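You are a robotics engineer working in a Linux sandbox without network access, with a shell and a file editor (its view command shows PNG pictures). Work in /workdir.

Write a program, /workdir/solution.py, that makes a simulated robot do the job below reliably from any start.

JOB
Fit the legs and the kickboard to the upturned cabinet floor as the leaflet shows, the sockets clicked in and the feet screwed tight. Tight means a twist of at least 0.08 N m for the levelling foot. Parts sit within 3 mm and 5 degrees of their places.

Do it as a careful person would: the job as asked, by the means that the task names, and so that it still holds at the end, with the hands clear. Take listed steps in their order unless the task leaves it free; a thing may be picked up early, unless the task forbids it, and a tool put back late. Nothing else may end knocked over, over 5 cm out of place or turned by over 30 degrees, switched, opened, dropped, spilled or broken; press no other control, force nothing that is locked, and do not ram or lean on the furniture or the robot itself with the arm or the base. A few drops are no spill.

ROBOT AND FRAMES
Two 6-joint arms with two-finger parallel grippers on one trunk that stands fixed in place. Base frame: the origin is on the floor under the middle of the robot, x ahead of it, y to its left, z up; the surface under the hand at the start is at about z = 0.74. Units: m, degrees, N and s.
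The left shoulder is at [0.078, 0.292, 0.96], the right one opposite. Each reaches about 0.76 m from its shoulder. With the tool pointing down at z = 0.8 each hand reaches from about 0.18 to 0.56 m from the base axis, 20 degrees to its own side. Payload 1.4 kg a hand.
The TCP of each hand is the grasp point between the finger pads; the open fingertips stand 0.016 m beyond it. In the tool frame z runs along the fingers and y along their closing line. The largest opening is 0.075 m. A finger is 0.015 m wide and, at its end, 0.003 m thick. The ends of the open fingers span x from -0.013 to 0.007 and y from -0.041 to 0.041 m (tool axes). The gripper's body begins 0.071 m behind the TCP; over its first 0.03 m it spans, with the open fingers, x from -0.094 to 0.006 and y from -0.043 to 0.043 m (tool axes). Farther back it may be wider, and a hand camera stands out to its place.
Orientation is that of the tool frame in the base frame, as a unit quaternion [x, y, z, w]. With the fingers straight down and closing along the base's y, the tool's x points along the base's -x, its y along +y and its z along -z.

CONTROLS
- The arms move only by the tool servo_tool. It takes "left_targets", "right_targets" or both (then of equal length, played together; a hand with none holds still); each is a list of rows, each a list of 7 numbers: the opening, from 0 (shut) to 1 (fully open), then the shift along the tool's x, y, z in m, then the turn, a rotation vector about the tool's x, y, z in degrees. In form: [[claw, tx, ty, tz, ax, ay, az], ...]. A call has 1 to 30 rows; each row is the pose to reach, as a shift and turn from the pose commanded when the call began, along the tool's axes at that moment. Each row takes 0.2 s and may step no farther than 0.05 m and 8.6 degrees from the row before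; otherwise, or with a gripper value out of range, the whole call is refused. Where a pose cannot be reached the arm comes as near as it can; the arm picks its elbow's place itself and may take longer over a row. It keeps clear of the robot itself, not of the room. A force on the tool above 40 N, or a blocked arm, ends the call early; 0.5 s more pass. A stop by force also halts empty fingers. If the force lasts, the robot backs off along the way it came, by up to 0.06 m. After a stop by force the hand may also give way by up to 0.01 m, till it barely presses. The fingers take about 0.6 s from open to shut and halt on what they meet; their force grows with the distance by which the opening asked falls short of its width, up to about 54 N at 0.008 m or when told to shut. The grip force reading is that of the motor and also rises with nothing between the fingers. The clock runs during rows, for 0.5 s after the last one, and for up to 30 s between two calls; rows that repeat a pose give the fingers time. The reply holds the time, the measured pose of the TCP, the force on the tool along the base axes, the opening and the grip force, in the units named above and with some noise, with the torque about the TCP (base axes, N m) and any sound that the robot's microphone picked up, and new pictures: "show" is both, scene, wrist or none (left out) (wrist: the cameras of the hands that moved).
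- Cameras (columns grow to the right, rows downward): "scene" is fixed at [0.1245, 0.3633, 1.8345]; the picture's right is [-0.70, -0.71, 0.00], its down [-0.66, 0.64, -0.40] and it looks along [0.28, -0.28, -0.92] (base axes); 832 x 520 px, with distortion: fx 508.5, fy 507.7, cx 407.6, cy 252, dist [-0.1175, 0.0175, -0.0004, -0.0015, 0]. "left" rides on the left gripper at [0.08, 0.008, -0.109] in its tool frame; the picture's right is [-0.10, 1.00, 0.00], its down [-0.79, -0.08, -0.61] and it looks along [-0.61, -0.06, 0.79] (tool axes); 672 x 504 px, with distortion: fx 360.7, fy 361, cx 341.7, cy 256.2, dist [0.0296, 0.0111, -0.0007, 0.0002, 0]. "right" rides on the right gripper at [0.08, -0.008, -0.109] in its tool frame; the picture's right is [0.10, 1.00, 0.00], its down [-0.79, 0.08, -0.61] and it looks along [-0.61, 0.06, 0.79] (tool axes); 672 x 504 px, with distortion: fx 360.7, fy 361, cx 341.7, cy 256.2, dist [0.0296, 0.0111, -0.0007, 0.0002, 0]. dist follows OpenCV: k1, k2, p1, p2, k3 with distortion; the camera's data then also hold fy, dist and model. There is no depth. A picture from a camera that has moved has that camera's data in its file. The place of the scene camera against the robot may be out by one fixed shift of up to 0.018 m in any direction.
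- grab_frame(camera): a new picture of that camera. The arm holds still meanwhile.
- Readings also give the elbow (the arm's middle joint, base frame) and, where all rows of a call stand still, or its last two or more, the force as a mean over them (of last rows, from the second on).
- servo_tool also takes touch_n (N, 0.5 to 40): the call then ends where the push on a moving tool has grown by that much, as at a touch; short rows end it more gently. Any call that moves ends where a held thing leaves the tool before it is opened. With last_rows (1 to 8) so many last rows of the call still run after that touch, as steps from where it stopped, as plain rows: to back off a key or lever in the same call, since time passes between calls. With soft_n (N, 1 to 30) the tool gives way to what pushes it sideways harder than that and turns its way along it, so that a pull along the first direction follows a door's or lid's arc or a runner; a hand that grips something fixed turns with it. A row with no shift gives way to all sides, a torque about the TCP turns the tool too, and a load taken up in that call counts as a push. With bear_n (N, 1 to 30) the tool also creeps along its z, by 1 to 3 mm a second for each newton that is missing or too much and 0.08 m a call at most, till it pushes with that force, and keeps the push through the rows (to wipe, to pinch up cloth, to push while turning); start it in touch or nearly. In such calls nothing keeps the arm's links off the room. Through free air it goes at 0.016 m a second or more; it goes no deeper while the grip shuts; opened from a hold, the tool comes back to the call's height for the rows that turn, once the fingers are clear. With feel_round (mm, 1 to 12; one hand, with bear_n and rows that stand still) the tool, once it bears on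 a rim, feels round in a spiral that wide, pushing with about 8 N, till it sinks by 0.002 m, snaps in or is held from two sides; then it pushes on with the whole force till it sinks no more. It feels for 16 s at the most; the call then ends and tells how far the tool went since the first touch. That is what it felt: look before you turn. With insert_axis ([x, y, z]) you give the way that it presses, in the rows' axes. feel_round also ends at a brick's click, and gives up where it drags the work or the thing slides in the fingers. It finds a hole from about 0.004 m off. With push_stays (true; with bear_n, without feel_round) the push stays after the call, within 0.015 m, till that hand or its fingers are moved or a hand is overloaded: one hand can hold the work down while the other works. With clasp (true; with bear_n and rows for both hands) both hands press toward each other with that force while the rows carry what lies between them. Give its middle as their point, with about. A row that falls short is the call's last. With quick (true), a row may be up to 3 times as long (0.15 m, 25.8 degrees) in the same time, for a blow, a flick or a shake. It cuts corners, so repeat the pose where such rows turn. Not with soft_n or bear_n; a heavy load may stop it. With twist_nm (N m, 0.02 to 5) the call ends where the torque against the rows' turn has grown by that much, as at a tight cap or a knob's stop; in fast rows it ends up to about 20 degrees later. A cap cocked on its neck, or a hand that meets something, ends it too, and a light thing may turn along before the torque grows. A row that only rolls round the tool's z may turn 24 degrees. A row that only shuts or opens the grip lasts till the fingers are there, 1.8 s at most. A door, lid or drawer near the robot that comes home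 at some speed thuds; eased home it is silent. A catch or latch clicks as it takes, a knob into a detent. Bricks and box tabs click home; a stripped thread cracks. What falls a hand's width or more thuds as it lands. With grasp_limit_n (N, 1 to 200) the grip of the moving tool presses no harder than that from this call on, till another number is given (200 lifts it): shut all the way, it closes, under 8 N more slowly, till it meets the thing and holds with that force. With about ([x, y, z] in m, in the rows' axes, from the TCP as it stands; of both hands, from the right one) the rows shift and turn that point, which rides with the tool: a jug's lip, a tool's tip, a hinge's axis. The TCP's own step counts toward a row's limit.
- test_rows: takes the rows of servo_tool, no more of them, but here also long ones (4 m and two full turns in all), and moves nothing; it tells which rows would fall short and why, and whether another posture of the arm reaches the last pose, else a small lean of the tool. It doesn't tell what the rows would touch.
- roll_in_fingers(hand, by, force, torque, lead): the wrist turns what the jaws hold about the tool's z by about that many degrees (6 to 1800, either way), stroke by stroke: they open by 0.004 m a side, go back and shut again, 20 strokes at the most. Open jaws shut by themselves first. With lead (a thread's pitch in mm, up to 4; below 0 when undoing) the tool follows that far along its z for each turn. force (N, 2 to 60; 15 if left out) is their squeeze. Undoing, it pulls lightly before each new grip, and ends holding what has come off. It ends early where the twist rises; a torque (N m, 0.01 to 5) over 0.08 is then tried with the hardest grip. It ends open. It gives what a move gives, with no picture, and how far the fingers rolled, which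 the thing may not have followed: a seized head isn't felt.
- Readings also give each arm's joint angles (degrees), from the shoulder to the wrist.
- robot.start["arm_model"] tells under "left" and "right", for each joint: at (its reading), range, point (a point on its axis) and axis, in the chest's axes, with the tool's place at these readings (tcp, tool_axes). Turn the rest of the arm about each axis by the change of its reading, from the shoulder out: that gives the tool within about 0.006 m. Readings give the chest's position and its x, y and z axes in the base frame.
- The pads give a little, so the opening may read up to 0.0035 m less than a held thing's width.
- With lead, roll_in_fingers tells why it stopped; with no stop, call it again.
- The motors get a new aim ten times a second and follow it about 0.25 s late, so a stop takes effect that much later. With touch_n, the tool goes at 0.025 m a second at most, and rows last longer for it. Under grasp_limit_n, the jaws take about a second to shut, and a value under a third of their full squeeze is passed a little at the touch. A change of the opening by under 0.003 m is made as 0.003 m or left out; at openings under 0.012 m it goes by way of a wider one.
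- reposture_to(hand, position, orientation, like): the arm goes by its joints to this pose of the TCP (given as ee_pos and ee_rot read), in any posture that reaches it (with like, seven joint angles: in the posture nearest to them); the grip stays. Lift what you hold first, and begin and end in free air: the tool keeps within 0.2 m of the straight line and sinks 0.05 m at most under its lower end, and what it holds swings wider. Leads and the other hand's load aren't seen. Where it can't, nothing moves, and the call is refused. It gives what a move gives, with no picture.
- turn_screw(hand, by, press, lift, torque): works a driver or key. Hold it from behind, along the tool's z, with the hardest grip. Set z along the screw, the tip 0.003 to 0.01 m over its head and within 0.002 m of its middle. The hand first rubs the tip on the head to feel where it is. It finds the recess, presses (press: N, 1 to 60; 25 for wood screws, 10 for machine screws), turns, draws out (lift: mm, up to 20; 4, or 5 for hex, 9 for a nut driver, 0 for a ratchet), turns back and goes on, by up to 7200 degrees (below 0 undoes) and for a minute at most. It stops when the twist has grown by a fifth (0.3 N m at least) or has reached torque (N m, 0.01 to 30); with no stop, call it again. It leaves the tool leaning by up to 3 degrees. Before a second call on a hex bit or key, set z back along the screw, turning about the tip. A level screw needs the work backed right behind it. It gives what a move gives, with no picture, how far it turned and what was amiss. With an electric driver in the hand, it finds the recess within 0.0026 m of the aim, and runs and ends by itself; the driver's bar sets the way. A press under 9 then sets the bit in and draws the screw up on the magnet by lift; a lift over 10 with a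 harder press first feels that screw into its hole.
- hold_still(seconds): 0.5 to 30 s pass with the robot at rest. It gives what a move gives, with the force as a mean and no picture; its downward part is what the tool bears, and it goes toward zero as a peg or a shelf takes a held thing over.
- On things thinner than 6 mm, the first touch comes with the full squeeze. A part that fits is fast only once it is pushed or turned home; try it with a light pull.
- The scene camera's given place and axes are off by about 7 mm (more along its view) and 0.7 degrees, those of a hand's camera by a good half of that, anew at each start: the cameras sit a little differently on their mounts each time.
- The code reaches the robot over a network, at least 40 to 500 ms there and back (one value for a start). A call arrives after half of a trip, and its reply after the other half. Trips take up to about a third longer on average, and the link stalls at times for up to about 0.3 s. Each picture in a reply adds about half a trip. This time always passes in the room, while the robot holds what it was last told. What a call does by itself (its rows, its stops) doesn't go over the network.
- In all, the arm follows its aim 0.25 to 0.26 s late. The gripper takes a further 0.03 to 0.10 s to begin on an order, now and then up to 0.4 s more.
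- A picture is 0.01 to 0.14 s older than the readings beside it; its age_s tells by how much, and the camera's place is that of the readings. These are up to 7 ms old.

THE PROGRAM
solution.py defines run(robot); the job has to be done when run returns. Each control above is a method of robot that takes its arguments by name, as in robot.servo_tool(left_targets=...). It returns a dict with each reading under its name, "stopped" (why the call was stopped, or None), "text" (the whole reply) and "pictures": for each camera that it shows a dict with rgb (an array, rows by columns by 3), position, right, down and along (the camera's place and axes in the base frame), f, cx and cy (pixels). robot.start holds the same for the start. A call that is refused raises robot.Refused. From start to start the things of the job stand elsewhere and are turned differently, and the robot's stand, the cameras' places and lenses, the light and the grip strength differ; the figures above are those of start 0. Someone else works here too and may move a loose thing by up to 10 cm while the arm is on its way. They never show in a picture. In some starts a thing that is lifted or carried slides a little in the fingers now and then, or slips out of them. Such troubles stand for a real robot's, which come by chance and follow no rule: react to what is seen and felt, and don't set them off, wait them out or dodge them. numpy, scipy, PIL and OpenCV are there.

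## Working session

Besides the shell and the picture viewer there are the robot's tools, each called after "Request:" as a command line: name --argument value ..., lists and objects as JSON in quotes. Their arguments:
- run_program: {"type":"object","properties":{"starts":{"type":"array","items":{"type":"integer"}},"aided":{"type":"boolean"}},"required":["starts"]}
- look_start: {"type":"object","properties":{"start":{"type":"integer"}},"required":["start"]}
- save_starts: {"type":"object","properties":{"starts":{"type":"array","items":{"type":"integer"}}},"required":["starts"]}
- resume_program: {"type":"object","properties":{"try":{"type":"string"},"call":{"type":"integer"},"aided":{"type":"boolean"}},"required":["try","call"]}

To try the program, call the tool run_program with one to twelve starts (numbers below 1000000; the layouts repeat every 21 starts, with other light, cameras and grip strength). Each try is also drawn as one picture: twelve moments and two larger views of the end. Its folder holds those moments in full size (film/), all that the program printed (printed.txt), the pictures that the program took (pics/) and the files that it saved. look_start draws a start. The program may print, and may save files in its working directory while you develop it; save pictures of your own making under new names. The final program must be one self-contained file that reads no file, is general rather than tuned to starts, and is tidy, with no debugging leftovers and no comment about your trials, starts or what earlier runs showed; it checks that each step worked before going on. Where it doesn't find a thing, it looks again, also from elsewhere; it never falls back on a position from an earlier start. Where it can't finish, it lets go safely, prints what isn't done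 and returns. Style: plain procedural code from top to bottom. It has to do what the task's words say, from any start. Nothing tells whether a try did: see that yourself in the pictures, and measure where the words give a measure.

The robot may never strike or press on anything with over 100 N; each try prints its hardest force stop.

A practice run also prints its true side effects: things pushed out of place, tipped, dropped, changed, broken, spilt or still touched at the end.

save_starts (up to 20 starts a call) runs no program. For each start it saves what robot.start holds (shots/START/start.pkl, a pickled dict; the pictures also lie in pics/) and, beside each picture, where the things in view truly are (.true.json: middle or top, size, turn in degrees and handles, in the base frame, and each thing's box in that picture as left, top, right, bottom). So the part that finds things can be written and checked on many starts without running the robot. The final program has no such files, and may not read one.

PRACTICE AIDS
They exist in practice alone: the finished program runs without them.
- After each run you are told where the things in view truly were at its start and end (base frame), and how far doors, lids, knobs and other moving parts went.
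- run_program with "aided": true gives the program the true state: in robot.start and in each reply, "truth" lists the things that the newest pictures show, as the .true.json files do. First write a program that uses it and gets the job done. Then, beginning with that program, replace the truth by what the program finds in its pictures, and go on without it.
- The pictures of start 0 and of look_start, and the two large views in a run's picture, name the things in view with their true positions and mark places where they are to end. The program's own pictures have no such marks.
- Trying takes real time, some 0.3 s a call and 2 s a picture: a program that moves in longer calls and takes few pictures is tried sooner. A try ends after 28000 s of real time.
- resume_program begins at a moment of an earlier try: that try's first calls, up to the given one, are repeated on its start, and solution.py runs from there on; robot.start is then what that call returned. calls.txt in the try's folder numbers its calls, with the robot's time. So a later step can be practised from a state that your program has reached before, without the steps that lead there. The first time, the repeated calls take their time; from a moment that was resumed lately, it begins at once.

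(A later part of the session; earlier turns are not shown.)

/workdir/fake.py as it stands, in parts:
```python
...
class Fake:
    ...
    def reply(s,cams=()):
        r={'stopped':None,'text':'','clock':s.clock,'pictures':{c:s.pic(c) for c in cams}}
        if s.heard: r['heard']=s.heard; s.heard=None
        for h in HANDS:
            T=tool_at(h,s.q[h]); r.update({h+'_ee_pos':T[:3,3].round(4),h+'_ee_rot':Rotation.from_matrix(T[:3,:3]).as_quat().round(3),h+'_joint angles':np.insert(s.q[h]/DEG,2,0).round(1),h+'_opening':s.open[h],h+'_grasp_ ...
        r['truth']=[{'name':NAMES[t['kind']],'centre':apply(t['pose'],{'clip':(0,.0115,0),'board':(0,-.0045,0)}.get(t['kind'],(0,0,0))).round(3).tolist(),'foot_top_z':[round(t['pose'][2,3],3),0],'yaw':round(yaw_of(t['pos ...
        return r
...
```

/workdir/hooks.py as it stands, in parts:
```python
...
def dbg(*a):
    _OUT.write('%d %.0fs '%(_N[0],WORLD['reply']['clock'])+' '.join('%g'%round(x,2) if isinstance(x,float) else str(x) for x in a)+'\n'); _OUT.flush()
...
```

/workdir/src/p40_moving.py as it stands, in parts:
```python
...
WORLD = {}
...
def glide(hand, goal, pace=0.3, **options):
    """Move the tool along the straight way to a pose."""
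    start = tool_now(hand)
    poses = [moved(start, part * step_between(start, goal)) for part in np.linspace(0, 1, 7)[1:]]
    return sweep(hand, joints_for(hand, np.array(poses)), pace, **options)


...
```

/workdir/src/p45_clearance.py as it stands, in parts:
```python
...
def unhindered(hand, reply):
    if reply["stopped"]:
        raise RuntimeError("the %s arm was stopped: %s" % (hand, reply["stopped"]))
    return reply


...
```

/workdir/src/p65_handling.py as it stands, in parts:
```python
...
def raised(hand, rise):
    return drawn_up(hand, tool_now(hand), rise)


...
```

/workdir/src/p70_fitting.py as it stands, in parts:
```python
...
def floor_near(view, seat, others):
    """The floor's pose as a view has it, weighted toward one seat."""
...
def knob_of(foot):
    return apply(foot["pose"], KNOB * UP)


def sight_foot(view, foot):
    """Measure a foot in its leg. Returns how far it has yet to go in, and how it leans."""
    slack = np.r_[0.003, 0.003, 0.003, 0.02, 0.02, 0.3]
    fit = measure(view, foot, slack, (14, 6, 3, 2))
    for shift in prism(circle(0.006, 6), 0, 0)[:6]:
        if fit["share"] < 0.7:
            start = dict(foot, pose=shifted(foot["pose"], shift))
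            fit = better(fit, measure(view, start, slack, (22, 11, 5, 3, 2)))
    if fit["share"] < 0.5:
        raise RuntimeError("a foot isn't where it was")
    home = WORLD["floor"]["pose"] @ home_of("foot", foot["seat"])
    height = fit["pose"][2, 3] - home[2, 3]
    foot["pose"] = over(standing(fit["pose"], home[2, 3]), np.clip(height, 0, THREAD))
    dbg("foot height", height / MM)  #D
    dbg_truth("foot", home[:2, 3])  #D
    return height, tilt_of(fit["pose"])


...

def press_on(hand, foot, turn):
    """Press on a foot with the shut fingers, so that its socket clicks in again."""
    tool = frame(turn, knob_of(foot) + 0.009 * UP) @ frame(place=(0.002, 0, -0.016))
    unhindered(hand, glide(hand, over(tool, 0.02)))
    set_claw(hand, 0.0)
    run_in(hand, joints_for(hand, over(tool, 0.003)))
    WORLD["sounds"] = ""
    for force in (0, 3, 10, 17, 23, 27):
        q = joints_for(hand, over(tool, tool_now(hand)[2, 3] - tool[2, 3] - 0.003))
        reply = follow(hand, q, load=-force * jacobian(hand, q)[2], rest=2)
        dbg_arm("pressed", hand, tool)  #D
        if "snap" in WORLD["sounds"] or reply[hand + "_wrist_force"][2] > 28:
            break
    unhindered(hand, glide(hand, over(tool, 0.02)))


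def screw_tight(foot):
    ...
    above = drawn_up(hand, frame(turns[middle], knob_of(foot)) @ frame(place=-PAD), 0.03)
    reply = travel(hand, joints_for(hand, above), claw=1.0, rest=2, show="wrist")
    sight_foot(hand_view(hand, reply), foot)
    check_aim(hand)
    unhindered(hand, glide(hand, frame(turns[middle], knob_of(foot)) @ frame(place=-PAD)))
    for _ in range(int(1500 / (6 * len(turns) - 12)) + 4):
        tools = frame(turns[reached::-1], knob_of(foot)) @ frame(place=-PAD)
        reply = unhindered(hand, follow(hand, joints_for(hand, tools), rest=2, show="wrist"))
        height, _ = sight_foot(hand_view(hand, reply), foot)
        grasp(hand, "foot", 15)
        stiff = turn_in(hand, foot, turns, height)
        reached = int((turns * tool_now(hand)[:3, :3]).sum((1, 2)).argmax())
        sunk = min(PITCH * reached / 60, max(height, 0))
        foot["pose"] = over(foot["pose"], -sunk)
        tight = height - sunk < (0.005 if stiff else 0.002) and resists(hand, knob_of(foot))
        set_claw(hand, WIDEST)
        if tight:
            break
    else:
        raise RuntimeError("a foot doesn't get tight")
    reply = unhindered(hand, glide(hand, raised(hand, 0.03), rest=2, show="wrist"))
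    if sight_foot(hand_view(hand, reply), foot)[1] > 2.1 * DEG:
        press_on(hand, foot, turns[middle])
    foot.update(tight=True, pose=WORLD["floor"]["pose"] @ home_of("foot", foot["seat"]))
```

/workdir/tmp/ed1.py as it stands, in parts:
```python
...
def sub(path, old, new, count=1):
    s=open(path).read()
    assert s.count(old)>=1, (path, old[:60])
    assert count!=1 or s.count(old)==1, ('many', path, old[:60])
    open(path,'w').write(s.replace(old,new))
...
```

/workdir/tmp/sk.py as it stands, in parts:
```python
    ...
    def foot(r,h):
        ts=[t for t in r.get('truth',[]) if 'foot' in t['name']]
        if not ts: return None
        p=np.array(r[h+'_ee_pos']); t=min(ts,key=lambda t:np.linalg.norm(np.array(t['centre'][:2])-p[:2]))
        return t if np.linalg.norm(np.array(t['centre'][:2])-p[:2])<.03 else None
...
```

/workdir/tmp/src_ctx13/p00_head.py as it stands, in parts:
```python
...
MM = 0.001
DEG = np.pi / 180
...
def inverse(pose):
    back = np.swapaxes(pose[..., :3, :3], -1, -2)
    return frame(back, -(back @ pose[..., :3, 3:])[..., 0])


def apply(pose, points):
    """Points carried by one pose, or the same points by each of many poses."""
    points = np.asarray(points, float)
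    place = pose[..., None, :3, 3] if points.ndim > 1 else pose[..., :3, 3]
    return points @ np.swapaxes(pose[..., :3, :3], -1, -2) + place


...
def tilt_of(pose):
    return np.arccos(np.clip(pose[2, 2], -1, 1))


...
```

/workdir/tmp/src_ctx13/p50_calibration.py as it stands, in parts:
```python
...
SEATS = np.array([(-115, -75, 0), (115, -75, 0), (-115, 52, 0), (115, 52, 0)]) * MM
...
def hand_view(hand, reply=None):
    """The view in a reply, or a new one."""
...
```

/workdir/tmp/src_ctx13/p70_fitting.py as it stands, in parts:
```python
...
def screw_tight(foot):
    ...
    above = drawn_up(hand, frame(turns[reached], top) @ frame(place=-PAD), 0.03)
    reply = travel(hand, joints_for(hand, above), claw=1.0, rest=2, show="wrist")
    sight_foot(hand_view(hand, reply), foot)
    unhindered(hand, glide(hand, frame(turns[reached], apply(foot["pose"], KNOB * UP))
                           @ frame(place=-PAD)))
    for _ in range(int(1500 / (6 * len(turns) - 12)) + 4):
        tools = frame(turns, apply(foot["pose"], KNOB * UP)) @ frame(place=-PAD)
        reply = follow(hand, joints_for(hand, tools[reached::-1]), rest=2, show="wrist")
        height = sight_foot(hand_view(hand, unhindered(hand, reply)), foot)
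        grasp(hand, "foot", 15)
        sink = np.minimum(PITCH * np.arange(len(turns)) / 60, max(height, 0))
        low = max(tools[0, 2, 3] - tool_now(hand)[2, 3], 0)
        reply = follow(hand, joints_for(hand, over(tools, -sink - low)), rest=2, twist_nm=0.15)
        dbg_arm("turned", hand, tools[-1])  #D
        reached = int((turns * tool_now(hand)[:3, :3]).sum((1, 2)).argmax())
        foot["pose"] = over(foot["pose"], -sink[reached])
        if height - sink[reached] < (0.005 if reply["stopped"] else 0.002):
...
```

```bash
cd /workdir/tmp && cat > e.py <<'EOF'
from ed1 import *
P='/workdir/src/p70_fitting.py'
sub(P,"for force in (0, 3, 10, 17, 23, 27):","for force in (0, 3, 10, 17, 23):")
sub(P,'''if "snap" in WORLD["sounds"] or reply[hand + "_wrist_force"][2] > 28:''','''if reply["stopped"] or "snap" in WORLD["sounds"] or reply[hand + "_wrist_force"][2] > 25:''')
sub(P,'''"""Measure a foot in its leg. Returns how far it has yet to go in, and how it leans."""''','''"""Measure a foot in its leg. Returns how far it has yet to go in."""''')
sub(P,'''    return height, tilt_of(fit["pose"])''','''    return height''')
sub(P,"height, _ = sight_foot(","height = sight_foot(")
sub(P,'''    reply = unhindered(hand, glide(hand, raised(hand, 0.03), rest=2, show="wrist"))
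    if sight_foot(hand_view(hand, reply), foot)[1] > 2.1 * DEG:
        press_on(hand, foot, turns[middle])
''','''    reply = unhindered(hand, glide(hand, raised(hand, 0.03), rest=2, show="wrist"))
    if leans(hand_view(hand, reply), foot):
        press_on(hand, foot, turns[middle])
''')
sub(P,'''def press_on(hand, foot, turn):''','''def leans(view, foot):
    """Whether a foot stands off its socket's axis, as it does when that has been levered up."""
    sight_foot(view, foot)
    place = apply(inverse(floor_near(view, foot["seat"], [foot])), knob_of(foot))
    dbg("lean", (place - SEATS[foot["seat"]])[:2] / MM)  #D
    return np.linalg.norm((place - SEATS[foot["seat"]])[:2]) > 0.0043


def press_on(hand, foot, turn):''')
EOF
python3 e.py && cd .. && python3 build.py dev && cat hooks.py | head -120
```

```text
2934 lines
import pickle as _pk, time as _time, traceback as _tb, os as _os
np.set_printoptions(suppress=True,linewidth=250,precision=2)
cv2.setNumThreads(1)
_OUT=open('out.txt','w'); _LOG=open('log.pkl','wb'); _N=[0,0]; _os.makedirs('fits',exist_ok=True)
def dbg(*a):
    _OUT.write('%d %.0fs '%(_N[0],WORLD['reply']['clock'])+' '.join('%g'%round(x,2) if isinstance(x,float) else str(x) for x in a)+'\n'); _OUT.flush()
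def mmd(step): return np.r_[np.asarray(step[:3])/MM,np.asarray(step[3:])/DEG].round(1)
_KNOWN=('_ee_pos','_ee_rot','_wrist_force','_mean force','_wrist_torque','_opening','_grasp_force','_joint angles','_elbow',' z of')
class _Proxy:
    def __init__(s,r):
        s.r=r; s.start=r.start; s.Refused=r.Refused
        _pk.dump(('start',{a:({c:{x:y for x,y in p.items() if x!='rgb'} for c,p in b.items()} if a=='pictures' else b) for a,b in r.start.items()}),_LOG)
    def __getattr__(s,name):
        def f(**k):
            r=getattr(s.r,name)(**k); _N[0]+=1
            for c,p in r.get('pictures',{}).items(): p['call']=(_N[0],c)
            slim={a:({c:{x:y for x,y in p.items() if x!='rgb'} for c,p in b.items()} if a=='pictures' else b) for a,b in r.items()}
            _pk.dump(('call',_N[0],name,k,slim),_LOG); _LOG.flush()
            ex={a:b for a,b in r.items() if not a.endswith(_KNOWN) and a not in ('text','clock','truth','pictures','chest position','chest axes','stops so far') and b is not None}
            if ex: dbg('!',name,ex)
            return r
        return f
_make_view=make_view
def make_view(picture,pose,white):
    v=_make_view(picture,pose,white); v['call']=picture.get('call'); return v
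def slim_view(v): return {k:x for k,x in v.items() if k!='rgb'}
def _draw(view,things,others,size=300):
    pts,n,c=visible_edges(view,list(things),list(others),2,2.0); U=project(view,pts)
    im=(255*np.clip(colours_of(view)*.85,0,1)**.6).astype(np.uint8)
    m=project(view,apply(things[0]['pose'],np.vstack([p['points'] for p in SHAPES[things[0]['kind']]]))); m=np.clip(m,0,im.shape[1::-1]); lo,hi=m.min(0),m.max(0); c=(lo+hi)/2; half=max(hi-lo)/2+15
    if half>150: size*=2
    scale=size/2/half; o=c-half
    im=cv2.warpAffine(im,np.array([[scale,0,-o[0]*scale],[0,scale,-o[1]*scale]]),(size,size),flags=cv2.INTER_CUBIC)
    for u in (U-o)*scale: cv2.circle(im,(int(u[0]*16),int(u[1]*16)),10,(255,0,0),-1,cv2.LINE_AA,4)
    return np.ascontiguousarray(im[::-1,::-1]) if view.get('hand') else im
def dbg_fit(tag,views,things,others,fit):
    ch=fit['pose']@inverse(things[0]['pose']); placed=[{'kind':t['kind'],'pose':ch@t['pose']} for t in things]
    sd=np.sqrt(np.diag(np.linalg.inv(fit['info']+np.diag(spread(50,20)**-2.))))
    dbg('fit',tag,things[0]['kind'],'%.2f'%fit['share'],fit['count'],'d',mmd(step_between(things[0]['pose'],fit['pose'])),'sd',mmd(sd),'at',(fit['pose'][:3,3]/MM).round(1),'%.1f'%(yaw_of(fit['pose'])/DEG),'%.1f'%(tilt_of(fit['pose'])/DEG))
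    _pk.dump(('fit',_N[0],tag,[slim_view(v) for v in views],[dict(t) for t in things],[dict(t) for t in others],fit),_LOG); _LOG.flush()
    _N[1]+=1; im=_draw(views[-1],placed,others); cv2.putText(im,'%d %s %.2f'%(_N[0],tag,fit['share']),(3,14),0,.45,(255,255,0),1)
    cv2.imwrite('fits/%04d_%03d_%s_%s.jpg'%(_N[0],_N[1],tag,things[0]['kind']),im[...,::-1])
def dbg_arm(tag,hand,goal=None):
    a=ARMS[hand]; r=WORLD['reply']; T=tool_now(hand)
    dbg(tag,hand[0],'tcp',(T[:3,3]/MM).round(1),*(['err',mmd(step_between(goal,T))] if goal is not None else []),'lag',((a['aim']-a['q'])/DEG).round(1),'F',np.round(r.get(hand+'_mean force',r[hand+'_wrist_force']),1),'T',r[hand+'_wrist_torque'],'o',round(a['opening']/MM,1),r[hand+'_grasp_force'])
def dbg_state(tag=''):
    arms={h:dict(a,picture={k:v for k,v in a['picture'].items() if k!='rgb'}) for h,a in ARMS.items()}
    _pk.dump(('state',_N[0],_pk.dumps(({k:v for k,v in WORLD.items() if k not in ('robot','reply','views')},arms,STANCE)),tag),_LOG); _LOG.flush(); dbg('STATE',tag)
_STATE=None
def restore(robot):
    import base64
    w,a,st=_pk.loads(base64.b64decode(_STATE[1])); _N[0]=_STATE[0]; WORLD.update(w,robot=robot,reply=robot.start,views=[]); ARMS.update(a); STANCE.update(st)
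    for x in ARMS.values(): x['picture']['rgb']=np.zeros((504,672,3),np.uint8)
    dbg('RESUMED')
def _logged(run):
    def wrapped(robot):
        t=_time.process_time()
        try: run(_Proxy(robot))
        except Exception: _OUT.write(_tb.format_exc()); print('CRASH',_tb.format_exc()[-100:])
        dbg_state(); _OUT.write('cpu %.0f s\n'%(_time.process_time()-t)); _OUT.flush()
    return wrapped
_KINDS={'cabinet leg':'leg','leg socket':'socket','levelling foot':'foot','plinth clip':'clip','cabinet floor':'floor','green kickboard':'board'}
def truth_things(reply):
    out=[]
    tr=reply['truth']
    for t in tr:
        k=_KINDS.get(t['name'])
        if not k: continue
        T=frame(rot_z(t['yaw']*DEG),[*t['centre'][:2],t['foot_top_z'][0]])
        if k=='floor': T[2,3]=.756
        if k=='board': T=T@frame(place=(0,.0045,0))
        if k=='clip': T=T@frame(place=(0,-.0115,0))
        out.append({'kind':k,'pose':T,'tilt':t['tilt']})
    return out
def dbg_truth(kind,near,reply=None):
    r=reply or WORLD['reply']
    if 'truth' not in r: return
    c=[t for t in r['truth'] if _KINDS.get(t['name'])==kind]
    if c:
        t=min(c,key=lambda t:np.linalg.norm(np.array(t['centre'][:2])-near[:2])); dbg('   truth',kind,t['centre'],t['foot_top_z'],'yaw',t['yaw'],'tilt',t['tilt'])
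def dbg_part(tag,hand,T):
    a=ARMS[hand]; r=WORLD['reply']
    dbg(tag,'err',*mmd(step_between(T,part_now(hand))),'lag',*((a['aim']-a['q'])/DEG).round(1),'F',*np.round(r.get(hand+'_mean force',r[hand+'_wrist_force']),0),'T',*r[hand+'_wrist_torque'])
def dbg_views(views):
    _pk.dump(('views',_N[0],[slim_view(v) for v in views]),_LOG); _LOG.flush()
def dbg_world():
    dbg('WORLD',' '.join('%s%s%s'%(t['kind'],(middle_of(t)/MM).round().astype(int).tolist(),'' if tilt_of(t['pose'])<.1 else 't%.0f'%(tilt_of(t['pose'])/DEG)) for t in WORLD['things'] if 'seat' not in t))
def dbg_plan(p):
    t=p['thing']; T=t['pose']@p['grip']
    dbg('PLAN',t['kind'],(middle_of(t)/MM).round(),'tilt %.0f'%(tilt_of(t['pose'])/DEG),p['hand'],'seat',p['seat'],'slant %.0f'%(np.arccos(-T[2,2])/DEG),'pad',(apply(p['grip'],PAD)/MM).round(),(joints_for(p['hand'],T)/DEG).round(),*([] if p['seat'] is not None else ['to',(p['pose'][:3,3]/MM).round(),'tilt %.0f'%(tilt_of(p['pose'])/DEG)]))
def dbg_resume(robot):
    if _STATE: restore(robot)
_begin,_glance=begin,glance
def begin(robot):
    if not _STATE: _begin(robot)
def glance():
    if not _STATE: _glance()
```

```bash
cd /workdir && cat src/p10* src/p20*
```

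```text
# ---------------------------------------------------------------- shapes (in mm, z up from the base)

TOP, BLACK, GREY, WHITE, GREEN, WOOD, VOID, HOLE, HAND, RIM = range(10)


def solid(points, material, traced=True, sparse=1.0):
    """A convex piece with its faces and edges."""
    points = np.asarray(points, float) * MM
    hull = ConvexHull(points)
    edges, between = [], []
    for face, (corners, neighbours) in enumerate(zip(hull.simplices, hull.neighbors)):
        for k, other in enumerate(neighbours):
            if face < other and hull.equations[face, :3] @ hull.equations[other, :3] < 1 - 1e-9:
                edges.append(points[np.delete(corners, k)])
                between.append((face, other))
    middle = points.mean(0)
    return {"points": points[hull.vertices], "faces": hull.equations, "edges": np.array(edges),
            "between": np.array(between), "planes": np.unique(hull.equations.round(8), axis=0),
            "middle": middle, "radius": np.linalg.norm(points - middle, axis=1).max(),
            "material": material, "traced": traced, "sparse": sparse}


def circle(radius, sides=32, x=0.0, y=0.0):
    angles = np.arange(sides) * 2 * np.pi / sides
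    return np.c_[x + radius * np.cos(angles), y + radius * np.sin(angles)]


def rounded(half, radius, steps):
    """A square with rounded corners; with two steps they are cut off."""
    angles = np.linspace(0, np.pi / 2, steps)
    corner = half - radius + radius * np.c_[np.cos(angles), np.sin(angles)]
    return np.vstack([corner * (sx, sy) for sx in (-1, 1) for sy in (-1, 1)])


def layers(*pairs):
    return np.vstack([np.c_[shape, np.full(len(shape), z)] for shape, z in pairs])


def prism(shape, low, high):
    return layers((shape, low), (shape, high))


def box(xs, ys, zs):
    return [(x, y, z) for x in xs for y in ys for z in zs]


def socket_shape():
    """A plate with a round boss, on four pegs."""
    edge, side = rounded(28, 6, 5), rounded(29, 7, 5)
    pegs = [solid(layers((circle(3.7, 12, x, y), 0), (circle(4.7, 12, x, y), 1.5),
                         (circle(4.7, 12, x, y), 11)), BLACK) for x, y in PEGS]
    return [solid(layers((edge, 10), (side, 11), (side, 14.7), (edge, 15.7)), BLACK),
            solid(layers((circle(23), 14.7), (circle(23), 37), (circle(22), 38)), BLACK)] + pegs


def leg_shape():
    """A square spigot, a tube, and the mouth of its bore."""
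    spigot = rounded(13, 4, 2)
    return [solid(layers((rounded(12.5, 4, 2), 0), (spigot, 0.5), (spigot, 23)), BLACK),
            solid(layers((circle(16), 22), (circle(16), 94.6), (circle(15.6), 95)), BLACK),
            solid(prism(circle(11.3), 93.65, 93.7), VOID)]


def foot_shape():
    """A threaded stem, a collar, and a knob with twelve flats."""
    knob = circle(27.1, 12)
    return [solid(layers((circle(7, 24), 0), (circle(10.5, 24), 3.5), (circle(10.5, 24), 31)), BLACK),
            solid(prism(circle(16.8), 30, 49.3), BLACK),
            solid(layers((circle(26.1, 12), 48.3), (knob, 49.3), (knob, 62), (circle(25.1, 12), 64)),
                  BLACK)]


def clip_shape():
    """An open ring with a neck and a T-shaped head along y."""
    angles = (np.linspace(34.7, 325.3, 19) - 90) * DEG
    ways = np.c_[np.cos(angles), np.sin(angles)]
    ring = [solid(prism(np.vstack([ways[i:i + 2] * 16.7, ways[i:i + 2] * 21]), 0, 15.3), GREY)
            for i in range(18)]
    head = (35.1, 38.1)
    return ring + [solid(box((-3.8, 3.8), (17.7, 36.1), (0, 15.3)), GREY),
                   solid(box((-8.3, 8.3), head, [0]) + box((-10.7, 10.7), head, (2.4, 12.7))
                         + box((-8.5, 8.5), head, [15.3]), GREY)]


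def floor_shape():
    """The top face, the rim, and the printed arrow that points to the front."""
    return [solid(box((-170, 170), (-120, 120), (-0.05, 0)), WHITE, sparse=2.0),
            solid(box((-169.9, 169.9), (-119.9, 119.9), (-16, -0.05)), RIM, traced=False),
            solid(prism(np.array([(-11.5, 72), (11.5, 72), (0, 89.5)]), 0, 0.05), HOLE)]


def board_shape():
    """The board, with a pair of lipped rails for each clip."""
    pieces, lip = [solid(box((-170, 170), (-8.1, 8.1), (0, 115)), GREEN, sparse=2.0)], (-16.6, -13.7)
    for x, side in product((-115, 115), (-1, 1)):
        far = x + side * 15.45
        pieces += [solid(box((far - side * 3.6, far), (-13.7, -8.1), (22, 53.9)), BLACK),
                   solid(box((x + side * 5.3, far), lip, (26, 53.9))
                         + box((x + side * 7.7, far), lip, [22]), BLACK)]
    return pieces


def stand_shape():
    return [solid(box((-68, 68), (-29, 29), (0, 6)), WOOD)] + [
        solid(box((a * 45, a * 68), (b * 10, b * 29), (6, 30)), WOOD)
        for a, b in product((-1, 1), (-1, 1))]


def finger_shape(side):
    sections = [[(x, side * y, z) for x in (6.5, far) for y in (0, thick)]
                for z, far, thick in ((16, -4, 2), (0, -18, 5), (-28, -42, 15), (-44, -56, 20),
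                                      (-58, -70, 23), (-72, -94, 23))]
    return [solid(a + b, HAND, traced=False) for a, b in zip(sections, sections[1:])]


PEGS = [(x, y) for x in (-20, 20) for y in (-20, 20)]
SHAPES = {
    "socket": socket_shape(), "leg": leg_shape(), "foot": foot_shape(), "clip": clip_shape(),
    "floor": floor_shape(), "board": board_shape(), "stand": stand_shape(),
    "block": [solid(box((-78, 78), (-78, 78), (0, 41)), WOOD)] + [
        solid(prism(circle(11.5, 16, 2 * x, 2 * y), 41, 41.05), HOLE) for x, y in PEGS],
    "leaflet": [solid(box((-210, 210), (-97, 97), [0]) + box((-210, 210), [0], [265]), WHITE)],
    "trunk": [solid(box((-100, 172), (-440, 440), (745, 843)), HAND, traced=False)],
    "holes": [solid(prism(circle(4.7, 16, x, y), 0, 0.05), HOLE, sparse=0.7) for x, y in PEGS],
    "finger+": finger_shape(1), "finger-": finger_shape(-1),
    "palm": [solid(box((-94, 7), (-60, 60), (-100, -62)), HAND, traced=False)],
    "link": [solid(layers((circle(30, 6), -42), (circle(54, 8), 0), (circle(30, 6), 42)), HAND,
                   traced=False)],
}


def hand_things(tool, opening):
    return [{"kind": "finger+", "pose": tool @ frame(place=(0, opening / 2, 0))},
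            {"kind": "finger-", "pose": tool @ frame(place=(0, -opening / 2, 0))},
            {"kind": "palm", "pose": tool}]


# ---------------------------------------------------------------- edge fitting

# Nominal colours, as parts of the floor's white; a pair of them gives the channel of an edge.
COLOURS = np.array([[0.78, 0.67, 0.48], [0.18, 0.18, 0.19], [0.5, 0.52, 0.55], [1.0, 1.0, 1.0],
                    [0.52, 0.64, 0.54], [0.85, 0.62, 0.42], [0.03, 0.03, 0.03], [0.3, 0.26, 0.2],
                    [0.2, 0.2, 0.2], [0.6, 0.5, 0.35]])


def edge_channels():
    """Per pair (inside, outside) the mix of colours that rises outward, or zeros."""
    table = np.zeros((len(COLOURS), len(COLOURS), 3))
    for a, b in ((BLACK, TOP), (BLACK, WHITE), (BLACK, GREEN), (BLACK, WOOD), (BLACK, GREY),
                 (BLACK, RIM), (VOID, BLACK), (HOLE, WHITE), (HOLE, WOOD),
                 (TOP, WHITE), (RIM, WHITE), (WOOD, WHITE), (HAND, WHITE), (HAND, TOP),
                 (HAND, GREEN), (HAND, WOOD), (HAND, RIM)):
        table[a, b] = unit(COLOURS[b] - COLOURS[a])
    for a in (GREY, GREEN):
        for b in (TOP, WOOD, RIM):
            table[a, b] = (1.6, 0.0, -1.5) if a == GREY else (2.0, -1.7, 0.0)
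    table[GREY, GREEN] = (-1.0, 2.0, -1.0)
    table[GREY, WHITE] = (2.5, 0.3, -2.3)
    table[GREEN, WHITE] = (1.6, -2.6, 1.0)
    return table - table.transpose(1, 0, 2)


CHANNELS = edge_channels()


def make_view(picture, pose, white):
    return {"rgb": picture["rgb"], "white": np.float32(white), "pose": pose,
            "f": np.array([picture["f"], picture.get("fy", picture["f"])]),
            "centre": np.array([picture["cx"], picture["cy"]]),
            "dist": np.array(picture.get("dist", np.zeros(5)), float), "own": []}


def colours_of(view):
    """The view's picture, as parts of the floor's white."""
    return cv2.transform(view["rgb"].astype(np.float32), np.diag(1 / view["white"]))


def to_pixels(view, xy):
    k1, k2, p1, p2, k3 = view["dist"]
    x, y = xy[..., 0], xy[..., 1]
    r = np.minimum(x * x + y * y, 2.0)
    gain = 1 + r * (k1 + r * (k2 + r * k3))
    bent = np.stack([x * gain + 2 * p1 * x * y + p2 * (r + 2 * x * x),
                     y * gain + 2 * p2 * x * y + p1 * (r + 2 * y * y)], -1)
    return bent * view["f"] + view["centre"]


def project(view, points):
    local = apply(inverse(view["pose"]), points)
    return to_pixels(view, local[..., :2] / np.maximum(local[..., 2:], 1e-3))


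def to_rays(view, pixels):
    lens = np.array([[view["f"][0], 0, view["centre"][0]], [0, view["f"][1], view["centre"][1]],
                     [0, 0, 1]])
    xy = cv2.undistortPoints(np.array(pixels, float).reshape(-1, 1, 2), lens, view["dist"])[:, 0]
    return np.c_[xy, np.ones(len(xy))] @ view["pose"][:3, :3].T


def on_level(view, pixels, height):
    rays = to_rays(view, pixels)
    eye = view["pose"][:3, 3]
    return eye + rays * (height - eye[2]) / np.minimum(rays[:, 2:], -1e-3)


def inside_picture(view, pixels, margin):
    rows, columns = view["rgb"].shape[:2]
    return ((pixels > margin) & (pixels < np.array([columns, rows]) - 1 - margin)).all(-1)


def cast(view, things, xy):
    """Material, depth and index of the thing that each ray meets first."""
    rays = np.c_[xy, np.ones(len(xy))]
    depth = np.full(len(rays), np.inf)
    material = np.full(len(rays), TOP)
    owner = np.full(len(rays), -1)
    ways = unit(rays)
    for index, thing in enumerate(things):
        pose = inverse(view["pose"]) @ thing["pose"]
        for piece in SHAPES[thing["kind"]]:
            middle = apply(pose, piece["middle"])
            along = ways @ middle
            near = np.nonzero((middle @ middle - along ** 2 < piece["radius"] ** 2)
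                              & (along > -piece["radius"]))[0]
            if not len(near):
                continue
            normals = piece["planes"][:, :3] @ pose[:3, :3].T
            slope = rays[near] @ normals.T
            slope[np.abs(slope) < 1e-12] = 1e-12
            reach = (normals @ pose[:3, 3] - piece["planes"][:, 3]) / slope
            enter = np.where(slope < 0, reach, -np.inf).max(1)
            leave = np.where(slope > 0, reach, np.inf).min(1)
            enter -= 0.004 * (piece["material"] == VOID) * (enter < leave)
            hit = (enter < leave) & (enter > 0) & (enter < depth[near])
            depth[near[hit]], material[near[hit]] = enter[hit], piece["material"]
            owner[near[hit]] = index
    return material, depth, owner


def outline(view, things, spacing):
    """Points on the outlines of the things' pieces (camera frame), and outward normals."""
    points, normals = [np.zeros((0, 3))], [np.zeros((0, 2))]
    for thing in things:
        pose = inverse(view["pose"]) @ thing["pose"]
        eye = inverse(pose)[:3, 3]
        for piece in SHAPES[thing["kind"]]:
            if not piece["traced"]:
                continue
            facing = piece["faces"][:, :3] @ eye + piece["faces"][:, 3] > 0
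            rim = facing[piece["between"][:, 0]] != facing[piece["between"][:, 1]]
            ends = apply(pose, piece["edges"][rim])
            ends = ends[ends[:, :, 2].max(1) > 0.03]
            if not len(ends):
                continue
            length = np.linalg.norm(ends[:, 1] - ends[:, 0], axis=1)
            total = np.r_[0, np.cumsum(length)]
            middle = apply(pose, piece["middle"])
            gap = spacing * np.linalg.norm(middle) / view["f"][0] * piece["sparse"]
            marks = np.arange(gap / 2, total[-1], gap)
            which = np.searchsorted(total, marks) - 1
            way = ends[which, 1] - ends[which, 0]
            spot = ends[which, 0] + way * ((marks - total[which]) / length[which])[:, None]
            plane = np.cross(spot, way)
            plane *= -np.sign(plane @ middle)[:, None]
            ahead = spot[:, 2] > 0.03
            points.append(spot[ahead])
            normals.append(unit(plane[ahead, :2]))
    return np.vstack(points), np.vstack(normals)


def over_table(view, points):
    """Whether the table lies behind each point (camera frame)."""
    eye, rays = view["pose"][:3, 3], unit(points) @ view["pose"][:3, :3].T
    spots = eye[:2] + rays[:, :2] * (TABLE - eye[2]) / np.minimum(rays[:, 2:], -1e-3)
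    return ((spots > AREA[0]) & (spots < AREA[1])).all(1)


def visible_edges(view, things, others, reach, spacing=3.0):
    """Outline points that show a colour step: base frame place, normal and channel of each."""
    points, normals = outline(view, things, spacing)
    xy = points[:, :2] / points[:, 2:]
    keep = (np.abs(xy) < 1.3).all(1) & inside_picture(view, to_pixels(view, xy), reach + 3)
    points, normals, xy = points[keep], normals[keep], xy[keep]
    scene = things + others + view["own"]
    offsets = np.array([-1.0, 1.5, 3.0, -3.0 - reach, 3.0 + reach]) / view["f"][0]
    probes = (xy[None] + offsets[:, None, None] * normals[None]).reshape(-1, 2)
    material, depth, owner = (a.reshape(5, -1) for a in cast(view, scene, probes))
    channel = CHANNELS[material[0], material[1]]
    keep = (owner[0] >= 0) & (owner[0] < len(things)) & channel.any(1)
    keep &= (material[1] == material[2]) & (depth[0] > points[:, 2] - 0.02)
    keep &= (depth[1] > points[:, 2] - 0.004) | (owner[1] == owner[0])
    keep &= ~((material == HAND) & (material[0] != HAND)).any(0)
    keep &= (material[0] != GREEN) | (owner[1] >= 0) | over_table(view, points)
    return apply(view["pose"], points[keep]), normals[keep], channel[keep]


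def find_steps(view, points, normals, channel, reach):
    """How far along its normal each edge lies in the picture (pixels), and its strength."""
    ticks = np.arange(-reach - 3, reach + 3.01, 0.5)
    across = normals[:, ::-1] * (1, -1)
    line = project(view, points)[:, None] + ticks[None, :, None] * normals[:, None]
    picture, profile = colours_of(view), 0
    for side in (-1.0, 0.0, 1.0):
        spots = (line + side * across[:, None]).astype(np.float32)
        profile = profile + cv2.remap(picture, spots[..., 0], spots[..., 1], cv2.INTER_LINEAR,
                                      borderMode=cv2.BORDER_REPLICATE) / 3
    slope = ndimage.gaussian_filter1d((profile * channel[:, None]).sum(2), 1.6, order=1) * 2
    peak = (slope[:, 6:-6] >= slope[:, 5:-7]) & (slope[:, 6:-6] > slope[:, 7:-5])
    score = slope[:, 6:-6] * peak * np.exp(-0.5 * (ticks[6:-6] / reach) ** 2)
    best = score.argmax(1) + 6
    rows = np.arange(len(best))
    before, at, after = slope[rows, best - 1], slope[rows, best], slope[rows, best + 1]
    fine = np.clip((after - before) / np.maximum(2 * (2 * at - before - after), 1e-9), -1, 1)
    return ticks[best] + 0.5 * fine, np.where(score.max(1) > 0, at, 0.0)


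def edge_rows(view, points, normals, origin):
    """Pixels along each normal per shift and turn of the points about the origin."""
    local = apply(inverse(view["pose"]), points)
    xy = local[:, :2] / local[:, 2:]
    pull = np.c_[normals, -(normals * xy).sum(1)] * view["f"][0] / local[:, 2:]
    pull = pull @ view["pose"][:3, :3].T
    return np.c_[pull, np.cross(points - origin, pull)]


def fit_edges(views, things, others, slack, reaches=(10, 5, 3, 2), centre=None, spacing=3.0):
    """Move the things as one until their outlines lie on the pictures' edges.

    slack gives the deviations allowed from centre (left out: the first thing's pose). The result
    holds the first thing's pose, the information on it, the number of edges that should show, and
    the share and count of them that agree.
    """
    pose = things[0]["pose"]
    centre = pose if centre is None else centre
    prior = np.diag(1 / np.asarray(slack) ** 2)
    result = {"pose": pose, "info": np.zeros((6, 6)), "share": 0.0, "count": 0, "edges": 0}
    for reach in reaches:
        change = pose @ inverse(things[0]["pose"])
        placed = [{"kind": t["kind"], "pose": change @ t["pose"]} for t in things]
        terms = []
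        for view in views:
            points, normals, channel = visible_edges(view, placed, others, reach, spacing)
            if len(points):
                miss, strength = find_steps(view, points, normals, channel, reach)
                terms.append(np.c_[edge_rows(view, points, normals, pose[:3, 3]), miss,
                                   np.clip(strength / 0.012 - 0.3, 0, 1)])
        if sum(map(len, terms)) < 8:
            continue
        terms = np.vstack(terms)
        rows, miss, clear = terms[:, :6], terms[:, 6], terms[:, 7]
        back, step = step_between(pose, centre), np.zeros(6)
        for width in np.geomspace(reach, max(0.12 * reach, 0.35), 6):
            weight = clear / (1 + ((miss - rows @ step) / width) ** 2) ** 2
            info = (rows.T * weight) @ rows / max(0.7, 0.15 * reach) ** 2
            pull = rows.T @ (weight * miss) / max(0.7, 0.15 * reach) ** 2
            step = np.linalg.solve(info + prior, pull + prior @ back)
        pose = moved(pose, step)
        agree = (np.abs(miss - rows @ step) < 0.9) & (clear > 0.3)
        result = {"pose": pose, "info": info, "share": agree.mean(), "count": int(agree.sum()),
                  "edges": len(agree)}
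    return result
```

```bash
cd /workdir && cat src/p50* 
```

```text
# ---------------------------------------------------------------- the floor, and calibration by it

FLOOR_TOP = TABLE + 0.016
SEATS = np.array([(-115, -75, 0), (115, -75, 0), (-115, 52, 0), (115, 52, 0)]) * MM
HOLES = np.array([seat + (x * MM, y * MM, 0) for seat in SEATS for x, y in PEGS])


def camera_at(hand, q, way, errors):
    tool = inverse(STANCE[hand]) @ tool_at(hand, q + joint_error(hand, q, way, errors))
    return stance_of(hand, errors) @ tool @ frame(turn_of(errors[9:12]), errors[6:9]) @ ARMS[hand]["seat"]


def place_view(view):
    """Put a hand camera's view where the present calibration has it."""
    hand, errors = view["hand"], ARMS[view["hand"]]["errors"]
    view["pose"] = camera_at(hand, view["q"], view["way"], errors)
    view["tool"] = tool_at(hand, view["q"] + joint_error(hand, view["q"], view["way"], errors))
    view["own"] = hand_things(view["tool"], view["opening"]) + view["beside"]
    return view


def arm_things(hand):
    """Shapes that cover an arm in the other hand's pictures."""
    balls = rough_balls(hand, posture(hand))
    return hand_things(tool_now(hand), ARMS[hand]["opening"]) + [
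        {"kind": "link", "pose": frame(place=ball[:3])} for ball in np.delete(balls, 7, 0)]


def hand_view(hand, reply=None):
    """The view in a reply, or a new one."""
    pictures = reply["pictures"] if reply else {}
    if hand not in pictures:
        pictures = WORLD["robot"].grab_frame(camera=hand)["pictures"]
    arm = ARMS[hand]
    view = make_view(pictures[hand], None, WORLD["white"][hand])
    q = joints_for(hand, STANCE[hand] @ picture_pose(pictures[hand]) @ inverse(arm["seat"]))
    return place_view(dict(view, hand=hand, q=q, way=arm["way"], opening=arm["opening"],
                           beside=arm_things(other_hand(hand))))


def view_from(hand, q):
    """The view that a posture would give, without a new picture."""
    view = make_view(ARMS[hand]["picture"], None, WORLD["white"][hand])
    return place_view(dict(view, hand=hand, q=as_read(hand, q), way=0.0,
                           opening=ARMS[hand]["opening"], beside=arm_things(other_hand(hand))))


def floor_things(pose):
    return [{"kind": "floor", "pose": pose}] + [
        {"kind": "holes", "pose": pose @ frame(place=seat)} for seat in SEATS]


def dark_dots(view, height, radius):
    """Pixels of the dark dots that could be round holes of that radius at that height."""
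    grey = cv2.GaussianBlur(colours_of(view).mean(2), (0, 0), 0.7)
    size = 2 * int(radius * view["f"][0] / (view["pose"][2, 3] - height) * 1.6) + 7
    ground = cv2.morphologyEx(grey, cv2.MORPH_CLOSE,
                              cv2.getStructuringElement(cv2.MORPH_ELLIPSE, (size, size)))
    _, _, stats, middles = cv2.connectedComponentsWithStats((grey < 0.72 * ground).astype(np.uint8))
    rays = to_rays(view, middles)
    depth = (view["pose"][2, 3] - height) / np.maximum(-rays[:, 2], 0.05)
    area = np.pi * (radius * view["f"][0] / depth) ** 2 * np.maximum(-rays[:, 2], 0.05)
    filled = stats[:, 4] > 0.4 * stats[:, 2] * stats[:, 3]
    return middles[filled & (stats[:, 4] > 0.3 * area) & (stats[:, 4] < 2.5 * area)]


def floor_guesses(view):
    """Floor poses that would explain the holes in a view, the likeliest first."""
    pixels = dark_dots(view, FLOOR_TOP, 0.0047)
    if len(pixels) < 6:
        return []
    dots = on_level(view, pixels, FLOOR_TOP)
    first, second = np.nonzero(np.triu(np.abs(cdist(dots, dots) - 0.0566) < 0.008))
    middles = (dots[first] + dots[second]) / 2
    middles = middles[(np.abs(cdist(middles, dots) - 0.0283) < 0.005).sum(1) >= 3]
    found = {}
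    for (a, b), (k, l) in product(combinations(middles, 2), permutations(SEATS, 2)):
        if abs(np.linalg.norm(a - b) / np.linalg.norm(k - l) - 1) < 0.12:
            turn = rot_z(np.arctan2(*(b - a)[1::-1]) - np.arctan2(*(l - k)[1::-1]))
            pose = frame(turn, (a + b) / 2 - turn @ (k + l) / 2)
            apart = cdist(apply(pose, HOLES), dots)
            holes = np.nonzero(apart.min(1) < 0.014)[0]
            if len(holes) >= 6:
                found[tuple(zip(holes, apart.argmin(1)[holes]))] = pose
    guesses = []
    for pairs in sorted(found, key=len, reverse=True)[:6]:
        holes, seen = np.array(pairs).T
        pose = found[pairs]
        for width in (8, 4, 2, 1, 1):
            points = apply(pose, HOLES[holes])
            miss = pixels[seen] - project(view, points)
            weight = np.tile(1 / (1 + (miss ** 2).sum(1) / width ** 2), 2)
            rows = np.vstack([edge_rows(view, points, np.tile(normal, (len(points), 1)), pose[:3, 3])
                              for normal in np.eye(2)])
            pose = moved(pose, np.linalg.solve((rows.T * weight) @ rows
                                               + np.diag(spread(10, 2) ** -2),
                                               rows.T @ (weight * miss.T.ravel())))
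        guesses.append(pose)
    return guesses


def sight_floor(view):
    """The floor's fit in a view: from where it is known to be, else from its holes."""
    others = drawn(WORLD["floor"])
    if WORLD["floor"]:
        fit = fit_edges([view], floor_things(WORLD["floor"]["pose"]), others, spread(15, 2), (8, 4, 2, 2))
        if fit["share"] > 0.7 and fit["count"] > 80:
            return fit
    fits = [fit_edges([view], floor_things(guess), others, spread(15, 2), (8, 4, 2))
            for guess in floor_guesses(view)]
    fits = [fit for fit in fits if fit["share"] > 0.58 and fit["count"] > 60]
    return max(fits, key=lambda fit: fit["count"] * fit["share"], default=None)


def balance_white(view, pose):
    """Scale a camera's colours so that the floor comes out white."""
    spots = apply(pose, box(np.linspace(-0.16, 0.16, 17), np.linspace(-0.11, 0.11, 12), [0]))
    pixels = project(view, spots)
    pixels = pixels[inside_picture(view, pixels, 2)].astype(int)
    colours = view["rgb"][pixels[:, 1], pixels[:, 0]]
    level = colours.sum(1)
    white = np.median(colours[level >= np.percentile(level, 60)], 0)
    view["white"] = WORLD["white"][view["hand"]] = np.float32(white)


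def add_sighting(view, fit):
    """Keep where the floor puts the camera, and how sure that is."""
    arm = fit["pose"][:3, 3] - view["pose"][:3, 3]
    carry = np.block([[np.eye(3), np.cross(arm, np.eye(3)).T], [np.zeros((3, 3)), np.eye(3)]])
    doubt = carry @ np.linalg.inv(fit["info"] / 4 + np.diag(spread(50, 10) ** -2)) @ carry.T
    rows = jacobian(view["hand"], view["q"], view["pose"][:3, 3])
    doubt += rows @ rows.T * (0.06 * DEG) ** 2 + np.diag(spread(0.2, 0.03) ** 2)
    WORLD["sightings"].append({
        "hand": view["hand"], "q": view["q"], "way": view["way"],
        "camera": inverse(fit["pose"]) @ view["pose"],
        "weight": np.linalg.cholesky(np.linalg.inv(doubt)).T})


def calibrate():
    """Fit both arms' errors and the floor's place to all sightings."""
    start = WORLD["floor"]["pose"]
    count = len(ERRORS)
    groups = [(hand, k * count, {key: np.array([s[key] for s in WORLD["sightings"]
                                                 if s["hand"] == hand])
                                 for key in ("q", "way", "camera", "weight")})
              for k, hand in enumerate(HANDS)]

    def floor_of(x):
        return frame(rot_z(yaw_of(start) + 0.1 * x[-1]),
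                     (*(start[:2, 3] + 0.1 * x[-3:-1]), FLOOR_TOP))

    def misses(x):
        parts = [x]
        for hand, at, seen in groups:
            if len(seen["q"]):
                cameras = camera_at(hand, seen["q"], seen["way"],
                                    ERRORS + ERROR_SPREAD * x[at:at + count])
                miss = (seen["weight"] @ step_between(cameras, floor_of(x) @ seen["camera"])[..., None])
                parts.append((miss / (1 + (miss ** 2).sum(1, keepdims=True) / 40) ** 0.35).ravel())
        return np.concatenate(parts)

    x = np.concatenate([(ARMS[hand]["errors"] - ERRORS) / ERROR_SPREAD for hand in HANDS]
                       + [np.zeros(3)])
    x = least_squares(misses, x, method="lm", max_nfev=12 * len(x), xtol=1e-4, ftol=1e-4).x
    for hand, at, _ in groups:
        ARMS[hand]["errors"] = ERRORS + ERROR_SPREAD * x[at:at + count]
        STANCE[hand] = stance_of(hand, ARMS[hand]["errors"])
    move_floor(floor_of(x))


def move_floor(pose):
    change = pose @ inverse(WORLD["floor"]["pose"])
    for thing in WORLD["things"]:
        if "seat" in thing:
            thing["pose"] = change @ thing["pose"]
    WORLD["floor"]["pose"] = pose


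def know_floor(view, fit):
    """Begin with a level floor where a first view has it."""
    eye, place = view["pose"][:3, 3], fit["pose"][:3, 3]
    place = eye + (place - eye) * (FLOOR_TOP - eye[2]) / (place[2] - eye[2])
    WORLD["floor"] = {"kind": "floor", "pose": frame(rot_z(yaw_of(fit["pose"])), place)}
    WORLD["things"].append(WORLD["floor"])


def lookouts(hand, point, distances, count):
    """Random postures from which the camera has the point, or one each, clear of the fingers."""
    random = WORLD["random"]
    turns = hand_turn(bearing_of(hand, point) + random.uniform(-80, 80, count) * DEG,
                      random.uniform(-35, 70, count) * DEG, random.uniform(-35, 35, count) * DEG)
    spots = np.c_[random.uniform(-0.3, 0.3, count), random.uniform(-0.42, -0.15, count),
                  np.ones(count)]
    spots = apply(ARMS[hand]["seat"], unit(spots) * random.uniform(*distances, (count, 1)))
    postures = joints_for(hand, frame(turns, point - (turns @ spots[..., None])[..., 0]))
    return postures[leeway(postures) > 3 * DEG]


def high_and_clear(hand, postures, height):
    """Those postures that keep the hand above all that may stand on the table."""
    tips = apply(tool_at(hand, postures), hand_balls(WIDEST)[:, :3])
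    postures = postures[(tips[..., 2] - 0.8 * np.maximum(tips[..., 0] - 0.55, 0)).min(1) > height]
    postures = postures[postures[:, 2] > 38 * DEG]
    return postures[room(hand, postures) > 0.04]


def calibration_tour(hand, count=12):
    """Look at the floor from postures that differ as much as they can."""
    middle = WORLD["floor"]["pose"][:3, 3] if WORLD["floor"] else np.array([0.38, 0.06, FLOOR_TOP])
    postures = high_and_clear(hand, lookouts(hand, middle, (0.28, 0.42), 4000), 0.935)
    postures = postures[tool_at(hand, postures)[:, 2, 2] < -np.cos(50 * DEG)]
    scale = np.array([3.0, 1.5, 1.0, 1.0, 1.5, 0.7])
    chosen = [np.argmin(np.abs((postures - np.median(postures, 0)) * scale).sum(1))]
    while len(chosen) < count:
        chosen.append(np.argmax(cdist(postures * scale, postures[chosen] * scale).min(1)))
    todo, seen = list(postures[chosen]), 0
    while todo:
        near = int(np.argmin([np.abs(q - posture(hand)).sum() for q in todo])) if seen else 0
        view = hand_view(hand, travel(hand, todo.pop(near), rest=2, show="wrist"))
        fit = sight_floor(view)
        if fit is None:
            continue
        if not WORLD["floor"]:
            know_floor(view, fit)
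        if not seen:
            balance_white(view, fit["pose"])
        seen += 1
        add_sighting(view, fit)
        calibrate()
        WORLD["views"].append(view)
    if seen < count // 2:
        raise RuntimeError("the %s camera doesn't find the cabinet floor" % hand)
    ARMS[hand]["calibrated"] = True
```

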